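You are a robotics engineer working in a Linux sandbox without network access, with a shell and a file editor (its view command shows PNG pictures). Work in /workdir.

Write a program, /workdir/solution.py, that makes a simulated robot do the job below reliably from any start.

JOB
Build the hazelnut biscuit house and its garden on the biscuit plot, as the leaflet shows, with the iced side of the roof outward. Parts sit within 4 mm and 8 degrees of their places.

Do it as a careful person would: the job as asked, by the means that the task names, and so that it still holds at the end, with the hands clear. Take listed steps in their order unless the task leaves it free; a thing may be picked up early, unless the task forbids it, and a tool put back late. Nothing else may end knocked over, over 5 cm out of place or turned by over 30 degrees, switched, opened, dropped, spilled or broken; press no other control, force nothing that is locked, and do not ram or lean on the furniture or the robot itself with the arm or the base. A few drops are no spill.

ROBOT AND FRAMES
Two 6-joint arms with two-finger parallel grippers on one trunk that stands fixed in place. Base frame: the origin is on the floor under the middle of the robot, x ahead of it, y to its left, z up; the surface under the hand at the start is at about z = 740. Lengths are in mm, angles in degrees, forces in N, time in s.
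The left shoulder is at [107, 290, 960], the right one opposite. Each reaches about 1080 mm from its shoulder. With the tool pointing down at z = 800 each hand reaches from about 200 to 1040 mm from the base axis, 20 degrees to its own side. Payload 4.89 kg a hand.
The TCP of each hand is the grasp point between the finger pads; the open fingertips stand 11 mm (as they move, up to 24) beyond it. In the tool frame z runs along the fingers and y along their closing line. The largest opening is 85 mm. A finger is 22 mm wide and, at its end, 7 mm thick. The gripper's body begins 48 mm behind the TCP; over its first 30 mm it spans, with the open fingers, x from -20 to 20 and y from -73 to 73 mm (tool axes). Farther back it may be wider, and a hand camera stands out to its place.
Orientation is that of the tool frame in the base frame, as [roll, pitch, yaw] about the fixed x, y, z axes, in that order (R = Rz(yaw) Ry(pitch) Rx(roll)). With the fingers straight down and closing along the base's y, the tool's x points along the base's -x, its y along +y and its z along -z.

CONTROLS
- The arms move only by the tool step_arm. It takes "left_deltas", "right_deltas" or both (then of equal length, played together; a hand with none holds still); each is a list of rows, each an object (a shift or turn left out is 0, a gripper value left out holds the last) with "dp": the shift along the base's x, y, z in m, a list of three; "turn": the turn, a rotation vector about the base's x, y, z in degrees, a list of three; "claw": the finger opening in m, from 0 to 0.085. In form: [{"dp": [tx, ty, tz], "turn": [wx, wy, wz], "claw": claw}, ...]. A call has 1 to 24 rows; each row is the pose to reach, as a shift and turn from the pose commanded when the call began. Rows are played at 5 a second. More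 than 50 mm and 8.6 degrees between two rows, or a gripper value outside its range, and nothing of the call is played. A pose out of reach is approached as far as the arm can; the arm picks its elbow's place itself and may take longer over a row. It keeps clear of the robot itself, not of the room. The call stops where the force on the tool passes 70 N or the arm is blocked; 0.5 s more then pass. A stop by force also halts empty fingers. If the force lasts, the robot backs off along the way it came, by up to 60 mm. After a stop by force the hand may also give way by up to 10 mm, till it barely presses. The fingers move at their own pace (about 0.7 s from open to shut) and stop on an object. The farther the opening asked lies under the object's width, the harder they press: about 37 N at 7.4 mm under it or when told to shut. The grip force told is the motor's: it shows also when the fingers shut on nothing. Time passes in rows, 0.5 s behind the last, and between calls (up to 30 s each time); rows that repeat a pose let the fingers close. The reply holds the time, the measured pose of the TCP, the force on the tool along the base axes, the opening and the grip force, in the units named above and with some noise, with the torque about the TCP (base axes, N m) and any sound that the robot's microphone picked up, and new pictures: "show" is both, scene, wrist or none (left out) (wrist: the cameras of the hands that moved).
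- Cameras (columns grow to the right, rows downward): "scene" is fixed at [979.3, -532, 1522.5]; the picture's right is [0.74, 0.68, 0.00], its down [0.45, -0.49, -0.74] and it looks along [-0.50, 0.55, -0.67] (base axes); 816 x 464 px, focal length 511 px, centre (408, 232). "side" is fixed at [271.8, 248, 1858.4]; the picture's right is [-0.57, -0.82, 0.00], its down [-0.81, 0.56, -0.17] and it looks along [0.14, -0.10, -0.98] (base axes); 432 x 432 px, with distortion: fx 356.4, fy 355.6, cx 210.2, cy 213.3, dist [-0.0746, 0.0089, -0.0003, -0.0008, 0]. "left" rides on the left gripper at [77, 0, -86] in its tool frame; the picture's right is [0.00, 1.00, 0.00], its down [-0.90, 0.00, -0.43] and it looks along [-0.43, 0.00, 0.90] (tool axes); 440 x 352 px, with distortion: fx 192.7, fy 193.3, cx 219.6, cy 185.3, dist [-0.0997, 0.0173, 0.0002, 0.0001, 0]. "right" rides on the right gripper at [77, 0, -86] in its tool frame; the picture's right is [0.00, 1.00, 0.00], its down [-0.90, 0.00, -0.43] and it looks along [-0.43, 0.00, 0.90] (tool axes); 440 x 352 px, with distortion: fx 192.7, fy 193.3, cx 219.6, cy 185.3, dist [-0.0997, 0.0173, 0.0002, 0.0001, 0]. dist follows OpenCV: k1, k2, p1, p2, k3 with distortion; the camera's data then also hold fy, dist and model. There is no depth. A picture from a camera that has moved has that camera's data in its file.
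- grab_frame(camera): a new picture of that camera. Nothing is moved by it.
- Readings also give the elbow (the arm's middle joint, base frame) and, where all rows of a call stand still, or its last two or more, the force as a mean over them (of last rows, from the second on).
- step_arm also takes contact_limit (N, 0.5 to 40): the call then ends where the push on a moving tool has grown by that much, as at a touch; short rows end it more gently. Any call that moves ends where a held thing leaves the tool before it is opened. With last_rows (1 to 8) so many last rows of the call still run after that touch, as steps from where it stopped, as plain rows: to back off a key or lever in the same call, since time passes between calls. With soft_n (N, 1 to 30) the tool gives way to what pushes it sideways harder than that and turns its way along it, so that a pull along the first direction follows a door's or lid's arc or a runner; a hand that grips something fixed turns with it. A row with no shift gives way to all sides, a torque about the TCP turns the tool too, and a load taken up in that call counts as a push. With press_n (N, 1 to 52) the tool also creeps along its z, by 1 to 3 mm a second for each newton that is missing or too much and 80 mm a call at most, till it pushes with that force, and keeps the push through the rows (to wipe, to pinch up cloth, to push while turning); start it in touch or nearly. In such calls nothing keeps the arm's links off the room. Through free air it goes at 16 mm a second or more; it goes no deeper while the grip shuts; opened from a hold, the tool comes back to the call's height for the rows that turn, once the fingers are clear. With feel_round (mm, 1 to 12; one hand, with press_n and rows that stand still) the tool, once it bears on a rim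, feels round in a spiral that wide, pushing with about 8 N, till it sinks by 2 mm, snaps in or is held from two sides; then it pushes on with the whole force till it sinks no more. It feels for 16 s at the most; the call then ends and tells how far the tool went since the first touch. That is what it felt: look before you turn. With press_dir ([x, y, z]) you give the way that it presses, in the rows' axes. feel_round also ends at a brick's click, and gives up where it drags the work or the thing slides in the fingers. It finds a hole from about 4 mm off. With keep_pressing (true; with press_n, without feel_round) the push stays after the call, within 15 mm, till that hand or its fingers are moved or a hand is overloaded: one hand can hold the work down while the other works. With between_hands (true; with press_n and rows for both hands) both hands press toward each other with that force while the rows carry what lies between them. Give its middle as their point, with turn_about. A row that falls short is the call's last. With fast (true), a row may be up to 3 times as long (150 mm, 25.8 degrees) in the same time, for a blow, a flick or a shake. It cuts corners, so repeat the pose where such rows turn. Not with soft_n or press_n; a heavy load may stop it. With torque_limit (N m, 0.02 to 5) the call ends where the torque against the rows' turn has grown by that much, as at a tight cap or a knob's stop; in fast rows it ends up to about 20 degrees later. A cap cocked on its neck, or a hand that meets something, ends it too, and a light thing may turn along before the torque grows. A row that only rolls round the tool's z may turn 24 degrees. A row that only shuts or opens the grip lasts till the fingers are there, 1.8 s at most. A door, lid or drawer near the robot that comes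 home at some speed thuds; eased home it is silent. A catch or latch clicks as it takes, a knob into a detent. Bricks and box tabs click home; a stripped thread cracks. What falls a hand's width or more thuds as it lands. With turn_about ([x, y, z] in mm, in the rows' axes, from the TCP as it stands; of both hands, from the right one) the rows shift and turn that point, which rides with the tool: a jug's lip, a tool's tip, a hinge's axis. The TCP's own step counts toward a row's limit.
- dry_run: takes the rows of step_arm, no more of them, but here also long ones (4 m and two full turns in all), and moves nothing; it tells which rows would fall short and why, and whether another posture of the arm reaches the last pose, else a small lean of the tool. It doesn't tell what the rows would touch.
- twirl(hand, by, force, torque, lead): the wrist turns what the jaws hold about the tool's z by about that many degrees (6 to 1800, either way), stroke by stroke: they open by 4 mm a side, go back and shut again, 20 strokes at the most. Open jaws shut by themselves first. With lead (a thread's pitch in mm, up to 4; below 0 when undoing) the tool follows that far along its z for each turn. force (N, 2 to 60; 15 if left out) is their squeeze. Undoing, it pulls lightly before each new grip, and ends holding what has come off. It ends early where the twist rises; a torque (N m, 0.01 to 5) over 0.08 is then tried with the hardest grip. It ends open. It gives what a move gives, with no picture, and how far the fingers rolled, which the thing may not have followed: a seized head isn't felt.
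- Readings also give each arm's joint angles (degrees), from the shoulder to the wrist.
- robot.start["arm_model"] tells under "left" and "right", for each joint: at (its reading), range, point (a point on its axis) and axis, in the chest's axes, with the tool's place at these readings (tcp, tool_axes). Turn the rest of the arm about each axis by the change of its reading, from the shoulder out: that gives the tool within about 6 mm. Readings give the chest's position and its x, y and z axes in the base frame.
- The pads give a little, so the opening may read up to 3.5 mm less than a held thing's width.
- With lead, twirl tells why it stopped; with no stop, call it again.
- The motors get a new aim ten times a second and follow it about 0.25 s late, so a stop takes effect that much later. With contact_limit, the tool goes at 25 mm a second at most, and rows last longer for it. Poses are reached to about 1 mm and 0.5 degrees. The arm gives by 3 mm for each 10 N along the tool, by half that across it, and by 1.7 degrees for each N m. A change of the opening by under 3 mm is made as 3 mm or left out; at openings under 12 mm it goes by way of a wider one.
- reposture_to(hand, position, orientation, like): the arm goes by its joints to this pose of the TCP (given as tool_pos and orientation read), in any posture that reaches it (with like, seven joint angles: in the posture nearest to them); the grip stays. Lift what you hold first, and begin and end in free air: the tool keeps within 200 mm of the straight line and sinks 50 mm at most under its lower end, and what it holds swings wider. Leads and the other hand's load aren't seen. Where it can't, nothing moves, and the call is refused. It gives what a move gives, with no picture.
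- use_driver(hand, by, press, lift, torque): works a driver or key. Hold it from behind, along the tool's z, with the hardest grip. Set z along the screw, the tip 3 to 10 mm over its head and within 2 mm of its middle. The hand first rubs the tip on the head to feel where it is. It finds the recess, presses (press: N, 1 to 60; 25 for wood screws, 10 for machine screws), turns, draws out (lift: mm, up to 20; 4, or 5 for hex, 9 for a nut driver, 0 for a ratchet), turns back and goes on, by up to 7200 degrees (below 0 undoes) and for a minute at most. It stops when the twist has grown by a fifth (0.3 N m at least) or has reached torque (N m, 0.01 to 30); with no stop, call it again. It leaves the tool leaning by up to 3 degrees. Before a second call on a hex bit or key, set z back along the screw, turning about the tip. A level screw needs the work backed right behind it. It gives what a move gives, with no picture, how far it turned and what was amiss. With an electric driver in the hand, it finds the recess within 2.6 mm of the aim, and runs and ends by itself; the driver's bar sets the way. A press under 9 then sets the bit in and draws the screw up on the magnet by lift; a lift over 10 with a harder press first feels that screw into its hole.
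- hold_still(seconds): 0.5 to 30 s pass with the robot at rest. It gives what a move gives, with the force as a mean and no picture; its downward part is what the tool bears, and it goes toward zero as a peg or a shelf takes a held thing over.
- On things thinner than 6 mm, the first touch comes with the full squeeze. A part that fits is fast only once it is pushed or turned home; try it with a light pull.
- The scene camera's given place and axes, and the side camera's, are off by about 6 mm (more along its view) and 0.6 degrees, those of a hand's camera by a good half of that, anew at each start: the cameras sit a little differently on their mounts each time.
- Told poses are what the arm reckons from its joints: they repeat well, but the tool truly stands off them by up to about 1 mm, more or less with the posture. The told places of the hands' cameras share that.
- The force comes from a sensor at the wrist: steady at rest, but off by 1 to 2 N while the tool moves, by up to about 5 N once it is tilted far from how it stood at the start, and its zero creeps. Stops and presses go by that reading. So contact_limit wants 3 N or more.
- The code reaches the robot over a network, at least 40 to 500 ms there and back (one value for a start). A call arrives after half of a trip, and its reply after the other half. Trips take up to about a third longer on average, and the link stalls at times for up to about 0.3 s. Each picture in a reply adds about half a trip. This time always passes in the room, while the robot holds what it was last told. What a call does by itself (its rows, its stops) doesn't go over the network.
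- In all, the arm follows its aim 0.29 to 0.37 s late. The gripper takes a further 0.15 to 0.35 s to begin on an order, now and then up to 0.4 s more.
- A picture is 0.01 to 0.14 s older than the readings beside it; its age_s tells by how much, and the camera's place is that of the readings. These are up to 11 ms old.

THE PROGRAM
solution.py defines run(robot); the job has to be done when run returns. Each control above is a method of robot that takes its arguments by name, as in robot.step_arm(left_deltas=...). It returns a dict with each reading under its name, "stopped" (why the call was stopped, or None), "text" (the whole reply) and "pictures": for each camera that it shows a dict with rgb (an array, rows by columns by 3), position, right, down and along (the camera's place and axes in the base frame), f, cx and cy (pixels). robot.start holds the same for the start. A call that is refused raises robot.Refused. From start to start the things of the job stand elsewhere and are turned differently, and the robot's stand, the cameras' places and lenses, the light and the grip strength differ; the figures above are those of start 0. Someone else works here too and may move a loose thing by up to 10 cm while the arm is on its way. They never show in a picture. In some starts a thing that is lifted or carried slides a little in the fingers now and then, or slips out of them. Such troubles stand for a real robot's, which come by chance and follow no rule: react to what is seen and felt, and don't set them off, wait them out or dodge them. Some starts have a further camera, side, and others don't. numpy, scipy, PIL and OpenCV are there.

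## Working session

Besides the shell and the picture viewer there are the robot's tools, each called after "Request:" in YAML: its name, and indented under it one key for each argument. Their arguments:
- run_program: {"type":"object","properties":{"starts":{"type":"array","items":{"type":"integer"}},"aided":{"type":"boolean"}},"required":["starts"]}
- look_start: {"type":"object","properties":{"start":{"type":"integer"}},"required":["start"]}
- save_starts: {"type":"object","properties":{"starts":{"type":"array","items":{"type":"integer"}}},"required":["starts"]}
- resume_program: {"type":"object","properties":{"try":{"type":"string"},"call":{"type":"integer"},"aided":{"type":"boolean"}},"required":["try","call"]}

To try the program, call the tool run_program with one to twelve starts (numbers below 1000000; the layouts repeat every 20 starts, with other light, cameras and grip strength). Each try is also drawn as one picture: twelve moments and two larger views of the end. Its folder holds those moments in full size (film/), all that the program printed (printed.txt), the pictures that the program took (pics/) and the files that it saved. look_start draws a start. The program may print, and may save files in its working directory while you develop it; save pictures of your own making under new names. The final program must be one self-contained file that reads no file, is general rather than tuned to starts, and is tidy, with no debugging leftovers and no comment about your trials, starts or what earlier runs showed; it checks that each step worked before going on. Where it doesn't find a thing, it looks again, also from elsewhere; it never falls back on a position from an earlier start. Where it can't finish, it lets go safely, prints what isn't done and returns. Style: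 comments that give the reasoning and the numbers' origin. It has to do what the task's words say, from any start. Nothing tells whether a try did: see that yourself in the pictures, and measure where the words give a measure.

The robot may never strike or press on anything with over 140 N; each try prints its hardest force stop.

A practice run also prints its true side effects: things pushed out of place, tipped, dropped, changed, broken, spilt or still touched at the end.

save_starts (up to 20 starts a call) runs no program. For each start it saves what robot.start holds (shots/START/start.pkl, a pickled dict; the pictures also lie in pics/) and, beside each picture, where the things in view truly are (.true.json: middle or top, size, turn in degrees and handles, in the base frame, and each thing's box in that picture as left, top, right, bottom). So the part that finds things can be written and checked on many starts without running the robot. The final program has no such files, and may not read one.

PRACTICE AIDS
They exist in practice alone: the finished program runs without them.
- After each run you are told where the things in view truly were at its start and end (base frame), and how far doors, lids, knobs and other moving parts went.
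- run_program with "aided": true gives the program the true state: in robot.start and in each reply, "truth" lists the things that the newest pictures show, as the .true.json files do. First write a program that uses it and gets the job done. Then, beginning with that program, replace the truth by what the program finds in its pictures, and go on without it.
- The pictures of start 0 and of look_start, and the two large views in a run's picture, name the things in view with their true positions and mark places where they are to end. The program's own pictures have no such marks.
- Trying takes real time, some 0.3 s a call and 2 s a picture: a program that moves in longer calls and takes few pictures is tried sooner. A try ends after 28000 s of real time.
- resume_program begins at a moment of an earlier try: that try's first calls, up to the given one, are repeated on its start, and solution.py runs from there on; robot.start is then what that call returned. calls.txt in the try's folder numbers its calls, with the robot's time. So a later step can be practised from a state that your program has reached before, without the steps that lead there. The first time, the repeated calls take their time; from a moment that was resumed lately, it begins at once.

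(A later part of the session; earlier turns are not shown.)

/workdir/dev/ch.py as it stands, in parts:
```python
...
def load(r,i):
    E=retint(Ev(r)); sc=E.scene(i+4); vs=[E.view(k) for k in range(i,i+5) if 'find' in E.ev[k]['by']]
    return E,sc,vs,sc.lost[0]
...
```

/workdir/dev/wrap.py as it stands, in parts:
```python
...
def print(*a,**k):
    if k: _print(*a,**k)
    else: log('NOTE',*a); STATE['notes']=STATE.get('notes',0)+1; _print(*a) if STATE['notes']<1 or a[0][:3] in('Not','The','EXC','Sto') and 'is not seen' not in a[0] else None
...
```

View /workdir/v/a.png

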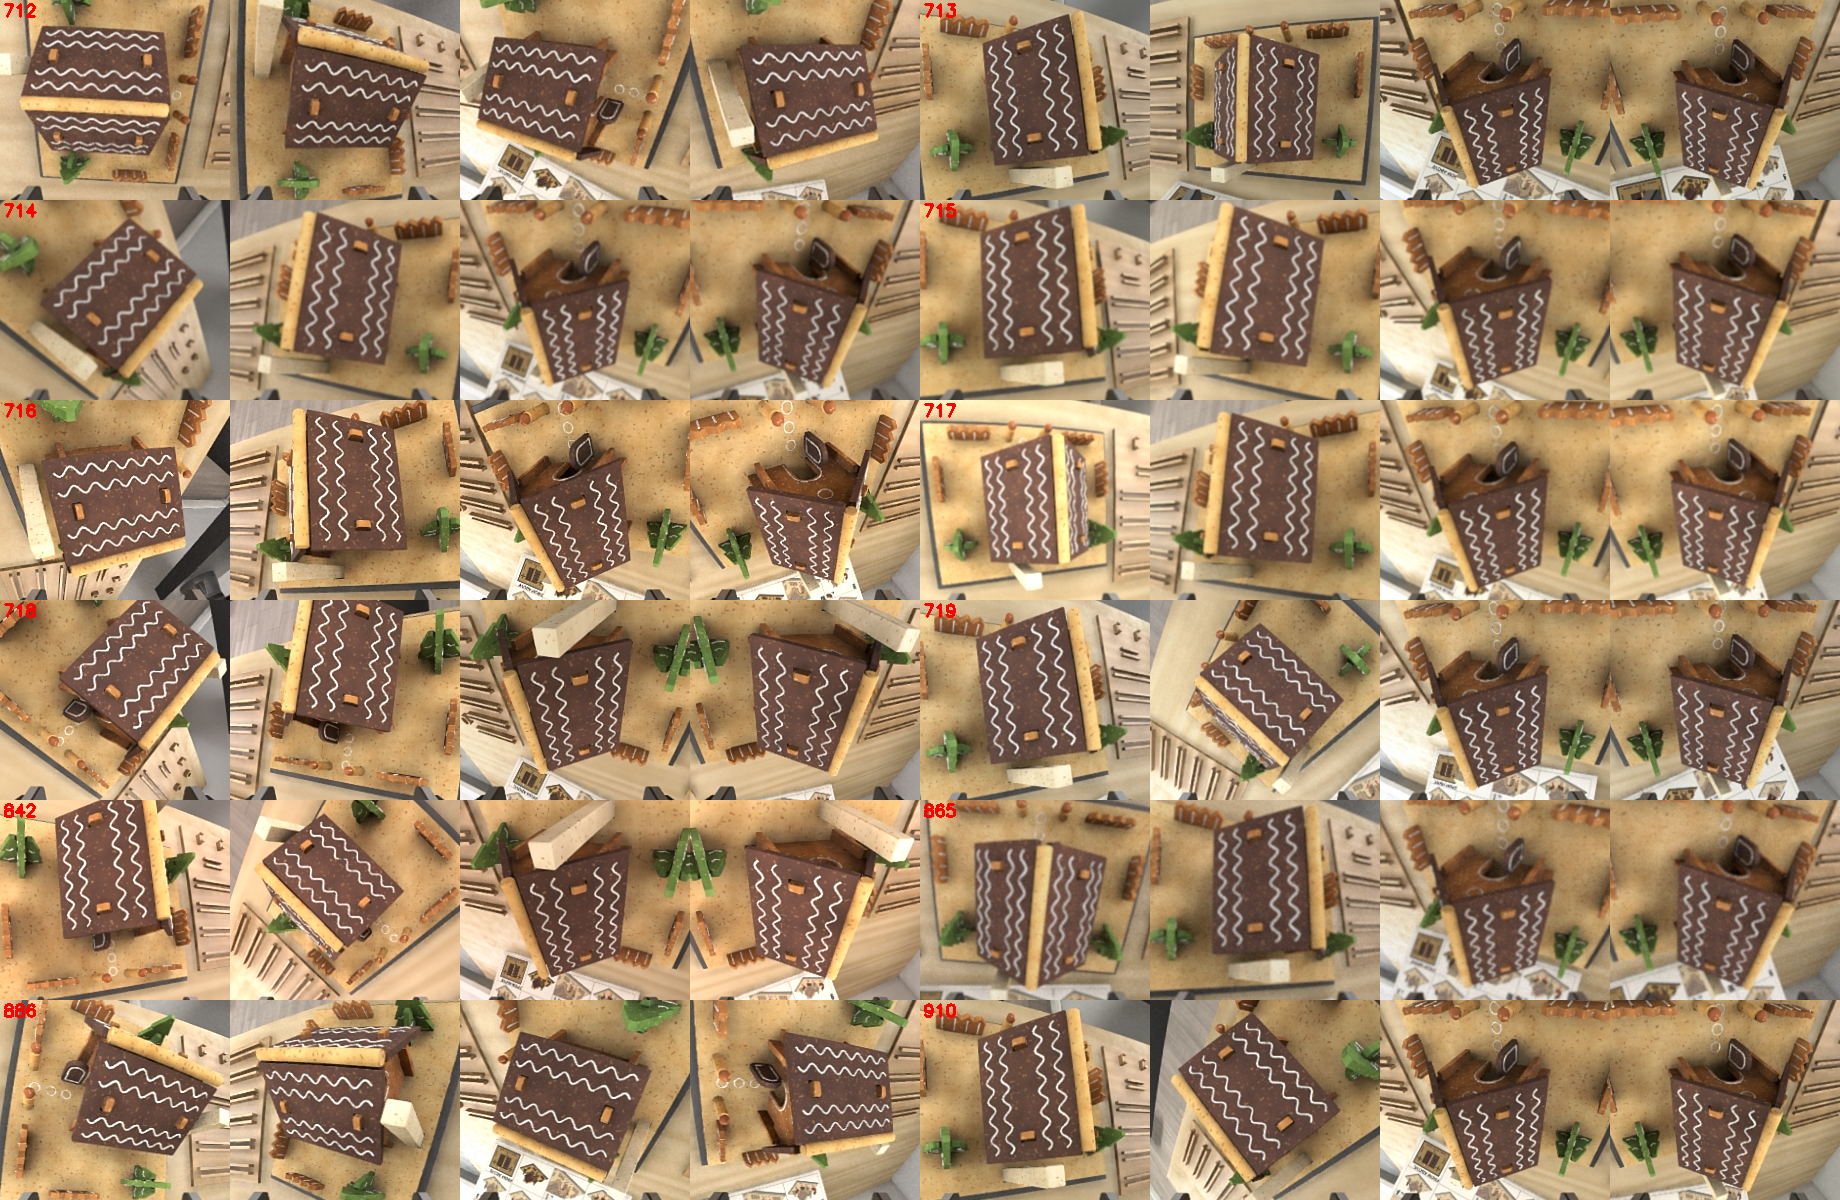

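```bash
cd /workdir/dev && cat > meas.py <<'EOF'
# true end places of runs 056/057 (from the tool's replies) against the leaflet's places, in the plot's frame
import numpy as np
D={
700:((512,-41,179),"w560,-57,788 W512,-102,820 r551,-56,847 f623,-104,779 c398,-100,798 p539,58,778 w464,-55,788 D514,-10,820 r475,-55,847 f399,-100,779 c623,-104,798 p487,59,778 e644,-9,771 e599,57,771 e381,-5,771"),
701:((471,86,-96),"w492,132,788 W533,81,820 r491,123,847 f541,191,779 c540,191,798 p374,122,778 w482,37,788 D441,90,820 r484,47,847 f519,-32,779 c519,-32,798 p369,70,778 e379,180,771 e363,11,771 e449,221,771"),
702:((635,-74,90),"w619,-123,788 W574,-75,820 r620,-114,847 f575,-187,779 c576,-187,798 p735,-100,778 w620,-27,788 D666,-75,820 r620,-37,847 f575,37,779 c575,37,798 p735,-48,778 e670,-207,771 e671,58,771 e736,10,771"),
703:((515,-68,-97),"w536,-21,788 W575,-74,820 r534,-30,847 f589,36,779 c590,36,798 p419,-29,778 w524,-116,788 D484,-62,820 r524,-106,847 f561,-186,779 c561,-186,798 p413,-81,778 e427,29,771 e406,-140,771 e498,68,771"),
704:((536,-92,-175),"w586,-102,788 W542,-152,820 r577,-102,846 f653,-142,779 c653,-142,798 p554,10,778 w490,-110,788 D535,-61,820 r500,-109,847 f430,-160,779 c430,-160,798 p502,6,778 e665,-47,771 e613,16,771 e402,-68,771"),
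705:((687,-68,-96),"w706,-21,788 W746,-73,820 r704,-30,847 f757,37,779 c758,37,798 p590,-33,778 w696,-117,788 D655,-64,820 r697,-107,847 f736,-186,779 c736,-185,798 p585,-85,778 e665,67,771 e578,-143,771 e640,-197,771"),
706:((497,46,-11),"w452,70,788 W508,107,820 r537,55,847 f400,127,779 c399,127,798 p453,-47,778 w547,52,788 D490,17,820 r461,69,847 f619,84,779 c619,84,798 p504,-57,778 e620,-13,771 e562,-67,771 e362,37,771"),
707:((518,-85,-15),"w475,-57,788 W533,-24,820 r484,-60,847 f425,2,779 c425,3,798 p467,-175,778 w568,-82,788 D508,-114,820 r558,-79,847 f642,-57,779 c642,-58,798 p516,-188,778 e637,-153,771 e574,-205,771 e382,-84,771"),
708:((590,32,-85),"w601,81,788 W651,38,820 r608,-4,847 f640,150,779 c640,150,798 p493,-3,778 w610,-15,788 D560,30,820 r602,72,847 f660,-74,779 c659,-74,798 p488,48,778 e482,107,771 e499,-62,771 e543,161,771"),
709:((498,-70,-90),"w512,-21,788 W558,-69,820 r511,-30,847 f558,42,779 c559,43,798 p398,-44,778 w512,-117,788 D466,-68,820 r512,-107,847 f558,-182,779 c558,-181,798 p398,-95,778 e398,16,771 e398,-155,771 e463,62,771"),
710:((481,-22,-91),"w497,26,788 W542,-22,820 r496,-59,846 f543,89,779 c542,89,798 p382,5,778 w495,-70,788 D450,-20,820 r496,17,847 f540,-135,779 c539,-135,798 p381,-46,778 e383,64,771 e380,-106,771 e449,111,771"),
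711:((611,-32,-92),"w629,16,788 W673,-33,820 r629,7,847 f675,77,779 c675,78,798 p512,-1,778 w625,-80,788 D581,-29,820 r625,-70,847 f666,-147,779 c665,-147,798 p510,-54,778 e581,102,771 e570,-162,771 e514,58,771"),
712:((667,-44,177),"w714,-61,788 W665,-104,820 r705,-60,847 f777,-110,779 c777,-109,798 p699,55,778 w618,-56,788 D669,-12,820 r629,-57,847 f553,-98,779 c552,-99,798 p647,57,778 e802,-16,771 e758,51,771 e538,-2,771"),
713:((613,-87,-89),"w628,-39,788 W675,-85,820 r628,-48,847 f672,26,779 c671,26,798 p513,-63,778 w630,-135,788 D583,-86,820 r630,-124,847 f675,-198,779 c675,-198,798 p514,-115,778 e511,-4,771 e514,-173,771 e581,-220,771"),
714:((548,77,-93),"w565,124,788 W608,74,820 r564,115,847 f615,186,779 c614,186,798 p450,108,778 w560,28,788 D517,80,820 r559,39,847 f602,-38,779 c601,-38,798 p447,56,778 e453,166,771 e443,-3,771 e520,211,771"),
715:((487,-57,-93),"w506,-10,788 W549,-59,820 r501,-95,847 f553,52,779 c552,52,798 p386,-79,778 w501,-105,788 D458,-54,820 r506,-18,847 f541,-172,779 c541,-172,798 p389,-26,778 e391,33,771 e383,-137,771 e458,77,771"),
716:((531,27,-79),"w537,78,788 W590,40,820 r553,-6,847 f569,149,779 c568,149,798 p437,-17,778 w555,-16,788 D500,23,820 r539,69,846 f609,-72,779 c610,-73,798 p427,35,778 e416,93,771 e447,-75,771 e471,151,771"),
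717:((589,93,-89),"w602,142,788 W649,96,820 r602,133,847 f646,206,779 c646,206,798 p489,64,778 w604,46,788 D557,93,820 r605,56,847 f651,-18,779 c652,-19,798 p488,117,778 e487,175,771 e491,5,771 e551,223,771"),
718:((489,23,88),"w472,-25,788 W427,24,820 r474,61,847 f426,-87,779 c426,-86,798 p588,-6,778 w475,71,788 D519,22,820 r472,-16,847 f432,137,779 c433,137,798 p590,46,778 e587,-65,771 e592,105,771 e521,-110,771"),
719:((601,-24,-89),"w615,23,788 W662,-24,820 r616,13,847 f660,88,779 c660,89,798 p501,0,778 w617,-73,788 D570,-26,820 r616,-63,847 f663,-135,779 c663,-135,798 p502,-52,778 e564,107,771 e568,-157,771 e500,59,771"),
842:((635,-74,90),"w619,-123,788 W574,-75,820 r619,-114,847 f574,-185,779 c574,-186,798 p735,-100,778 w620,-27,788 D665,-76,820 r621,-37,847 f575,38,779 c575,39,798 p735,-48,778 e670,-206,771 e670,58,771 e735,10,771"),
865:((687,-68,-96),"w706,-21,788 W747,-73,820 r706,-30,847 f758,38,779 c758,38,798 p590,-33,778 w696,-117,788 D655,-64,820 r697,-106,847 f736,-186,779 c736,-186,798 p585,-84,778 e665,66,771 e579,-144,771 e640,-197,771"),
886:((497,46,-11),"w452,71,788 W508,107,820 r536,54,847 f399,127,779 c399,127,798 p453,-47,778 w547,52,788 D490,17,820 r461,69,847 f619,84,779 c619,84,798 p504,-57,778 e620,-13,771 e563,-68,771 e362,38,771"),
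910:((481,-22,-91),"w497,26,788 W542,-22,820 r496,-60,847 f542,89,779 c541,88,798 p382,6,778 w495,-70,788 D450,-20,820 r496,17,847 f539,-134,779 c538,-135,798 p380,-47,778 e382,65,771 e380,-106,771 e448,111,771")}
P={'w':[(48,15,788)],'W':[(0,61,820)],'D':[(0,-31,820)],'r':[(38,15,847)],'f':[(112,60,779)],'c':[(112,60,798)],'p':[(26,-100,778)],'e':[(132,-35,771),(85,-100,771)]}
worst=0
for s,((x,y,a),t) in D.items():
    c,n=np.cos(np.radians(a)),np.sin(np.radians(a)); es=[]
    for it in t.split():
        u,v,z=map(float,it[1:].split(',')); u-=x; v-=y
        q=np.array([abs(c*u+n*v),-n*u+c*v,z]); es.append((min(np.linalg.norm(q-p) for p in P[it[0]]),it[0]))
    print(s,'%.1f %s'%max(es),end=' | '); worst=max(worst,max(es)[0])
print('\nworst',worst)
EOF
./py meas.py; ls ../runs/057_start716/film
cat > m716.py <<'EOF'
import cv2,glob,numpy as np
fs=sorted(glob.glob('/workdir/runs/057_start716/film/*.png'))[:6]
ims=[]
for f in fs:
    im=cv2.resize(cv2.imread(f),(612,348)); cv2.putText(im,f.split('/')[-1],(5,20),0,.6,(0,0,255),2); ims.append(im)
cv2.imwrite('/workdir/v/b.png',np.vstack([np.hstack(ims[:3]),np.hstack(ims[3:])]))
EOF
./py m716.py
```

```text
700 1.5 D | 701 2.4 c | 702 2.0 r | 703 2.2 D | 704 2.7 r | 705 2.6 r | 706 1.9 r | 707 2.2 W | 708 1.4 e | 709 2.8 r | 710 1.7 r | 711 2.3 r | 712 1.5 c | 713 1.8 D | 714 2.1 r | 715 2.7 r | 716 2.3 f | 717 2.2 r | 718 1.7 r | 719 1.5 D | 842 2.2 r | 865 2.1 e | 886 1.9 r | 910 2.2 c | 
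worst 2.828427124746189
00_0s.png
01_44s.png
02_98s.png
03_150s.png
04_237s.png
05_344s.png
06_565s.png
07_774s.png
08_957s.png
09_1123s.png
10_1386s.png
11_1554s.png
```

View /workdir/v/b.png

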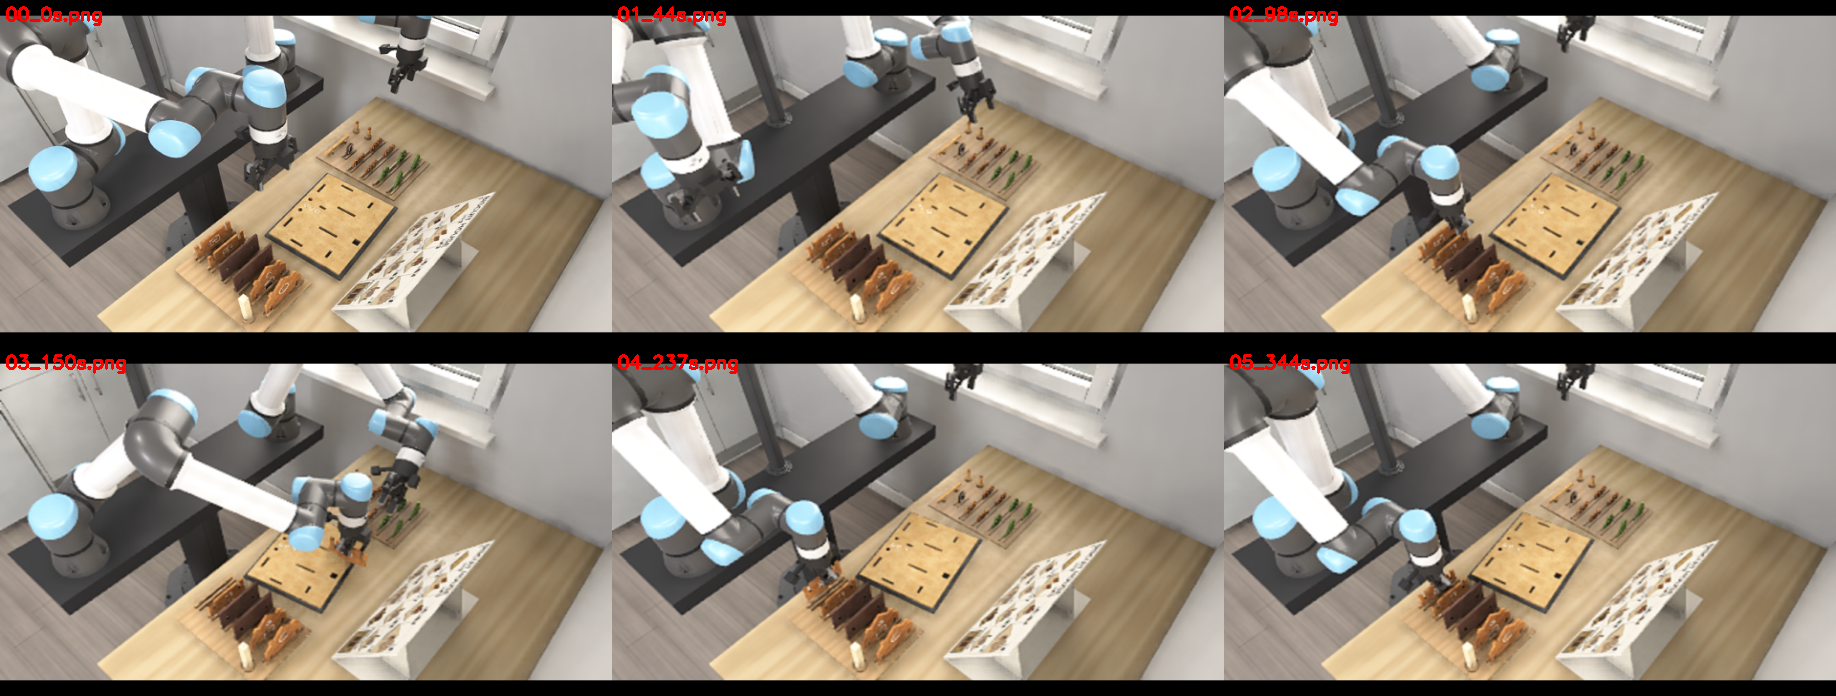

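```bash
cd /workdir/dev && awk '$2>96 && $2<152' ../runs/057_start716/calls.txt | tr '\n' ';'; echo; cat > m716.py <<'EOF'
import cv2,glob,json,numpy as np
d='/workdir/runs/057_start716'
calls={int(l.split()[0]):float(l.split()[1]) for l in open(d+'/calls.txt') if l[0].isdigit()}
fs=[f for f in sorted(glob.glob(d+'/pics/*_right.png')+glob.glob(d+'/pics/*_left.png')) if 96<calls.get(int(f.split('/')[-1].split('_')[0]),0)<145][:6]
ims=[]
for f in fs:
    im=cv2.imread(f); j=json.load(open(f[:-4]+'.json')); n=int(f.split('/')[-1].split('_')[0])
    P=np.array(j['position']);R=np.array([j['right'],j['down'],j['along']])
    for (x,y,a),col in (((613,38,-86),(0,0,255)),((531,27,-79),(0,255,0))):
        c,s=np.cos(np.radians(a)),np.sin(np.radians(a))
        pts=[]
        for u,v in ((-48,15),(48,15),(32,100),(-112,60),(112,60),(-132,-35),(132,-35),(-85,-100),(85,-100)):
            q=R@(np.array([x+c*u-s*v,y+s*u+c*v,760])-P)
            if q[2]>10:
                m=q[:2]/q[2]; r=m@m; m=m*(1-.0997*r+.0173*r*r)
                cv2.circle(im,(int(j['cx']+j['f']*m[0]),int(j['cy']+j['f']*m[1])),4,col,1)
    cv2.putText(im,f"{f.split('/')[-1]} {calls[n]}s",(5,20),0,.6,(255,0,0),2); ims.append(im); print(f,calls[n],P.round())
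while len(ims)<6: ims.append(0*ims[0])
cv2.imwrite('/workdir/v/b.png',np.vstack([np.hstack(ims[:3]),np.hstack(ims[3:])]))
EOF
./py m716.py
```

```text
55 97.7 s step_arm;56 98.0 s grab_frame;57 98.5 s dry_run;58 100.5 s step_arm;59 100.7 s grab_frame;60 101.3 s dry_run;61 103.2 s step_arm;62 106.6 s step_arm;63 108.4 s step_arm;64 109.9 s step_arm;65 111.7 s step_arm;66 113.4 s step_arm;67 115.2 s step_arm;68 116.9 s step_arm;69 118.7 s step_arm;70 120.4 s step_arm;71 122.2 s step_arm;72 124.3 s step_arm;73 125.1 s dry_run;74 130.0 s step_arm;75 130.3 s grab_frame;76 134.7 s step_arm;77 136.3 s dry_run;78 139.5 s step_arm;79 139.7 s grab_frame;80 141.7 s step_arm;81 144.6 s step_arm;82 144.8 s grab_frame;83 146.8 s step_arm;84 149.7 s step_arm;85 149.9 s grab_frame;
/workdir/runs/057_start716/pics/057_right.png 98.5 [ 613.    3. 1027.]
/workdir/runs/057_start716/pics/061_right.png 103.2 [ 409. -247.  998.]
/workdir/runs/057_start716/pics/065_right.png 111.7 [ 626. -249. 1026.]
/workdir/runs/057_start716/pics/069_right.png 118.7 [ 467. -289.  956.]
/workdir/runs/057_start716/pics/073_right.png 125.1 [ 377. -289.  956.]
```

View /workdir/v/b.png

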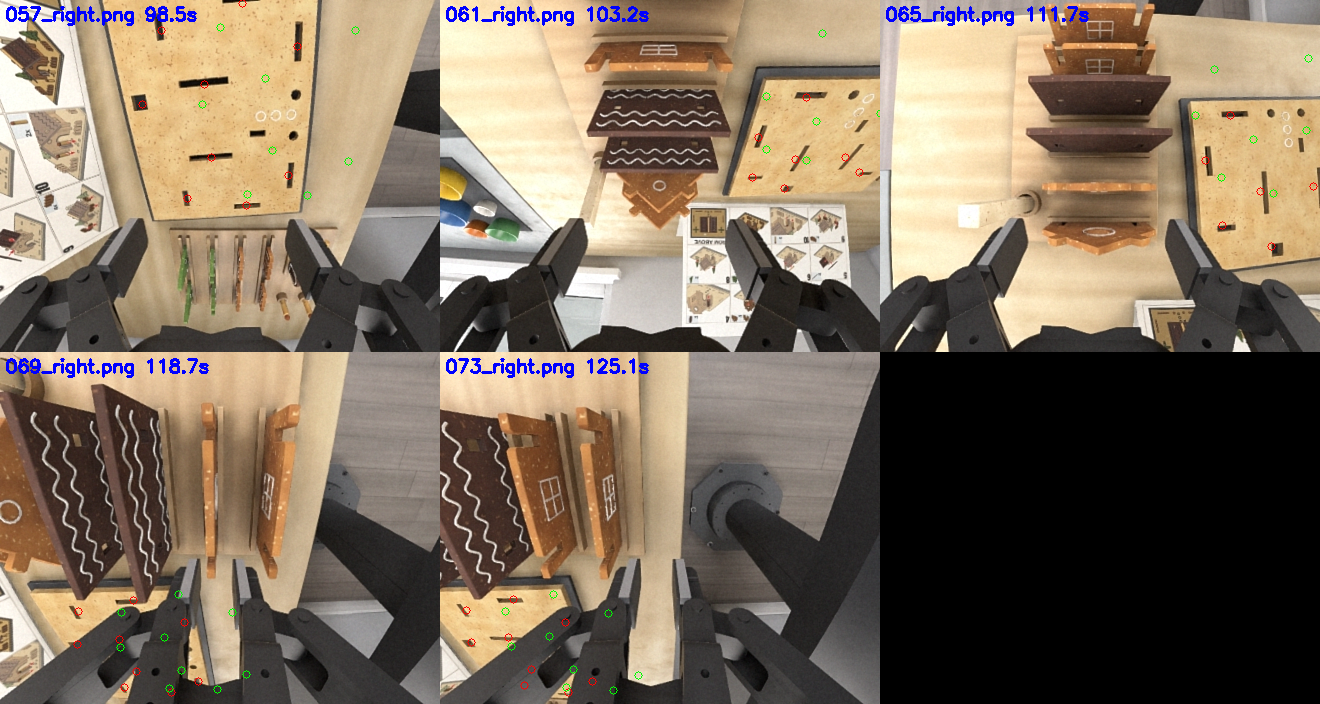

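```bash
cd /workdir/dev && python3 - <<'EOF'
s=open('m716.py').read()
s=s.replace("fs=[f for f in sorted(glob.glob(d+'/pics/*_right.png')+glob.glob(d+'/pics/*_left.png')) if 96<calls.get(int(f.split('/')[-1].split('_')[0]),0)<145][:6]",
"""num=lambda f:int(f.split('/')[-1].split('_')[0])
al=[f for f in sorted(glob.glob(d+'/pics/*_right.png')+glob.glob(d+'/pics/*_left.png'),key=num) if num(f)>0]
gr=[float(l.split()[1]) for l in open(d+'/calls.txt') if 'grab_frame' in l]
print(len(al),len(gr)); calls={num(f):t for f,t in zip(al,gr)}
fs=[f for f in al if 99<calls[num(f)]<141][:3]""")
s=s.replace("np.vstack([np.hstack(ims[:3]),np.hstack(ims[3:])])","np.hstack(ims[:3])")
open('m716.py','w').write(s)
EOF
./py m716.py
```

```text
165 165
/workdir/runs/057_start716/pics/073_right.png 100.7 [ 377. -289.  956.]
/workdir/runs/057_start716/pics/093_right.png 130.3 [549.  82. 949.]
/workdir/runs/057_start716/pics/098_left.png 139.7 [550. 308. 934.]
```

View /workdir/v/b.png

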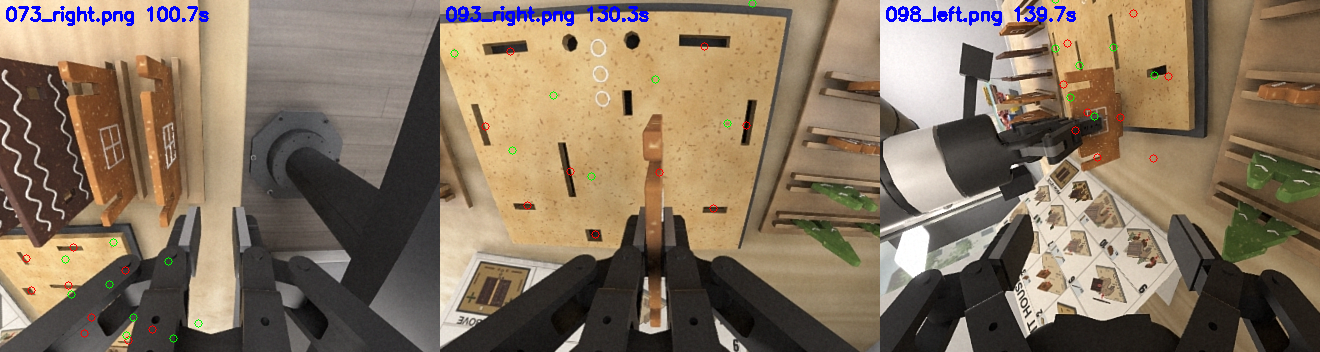

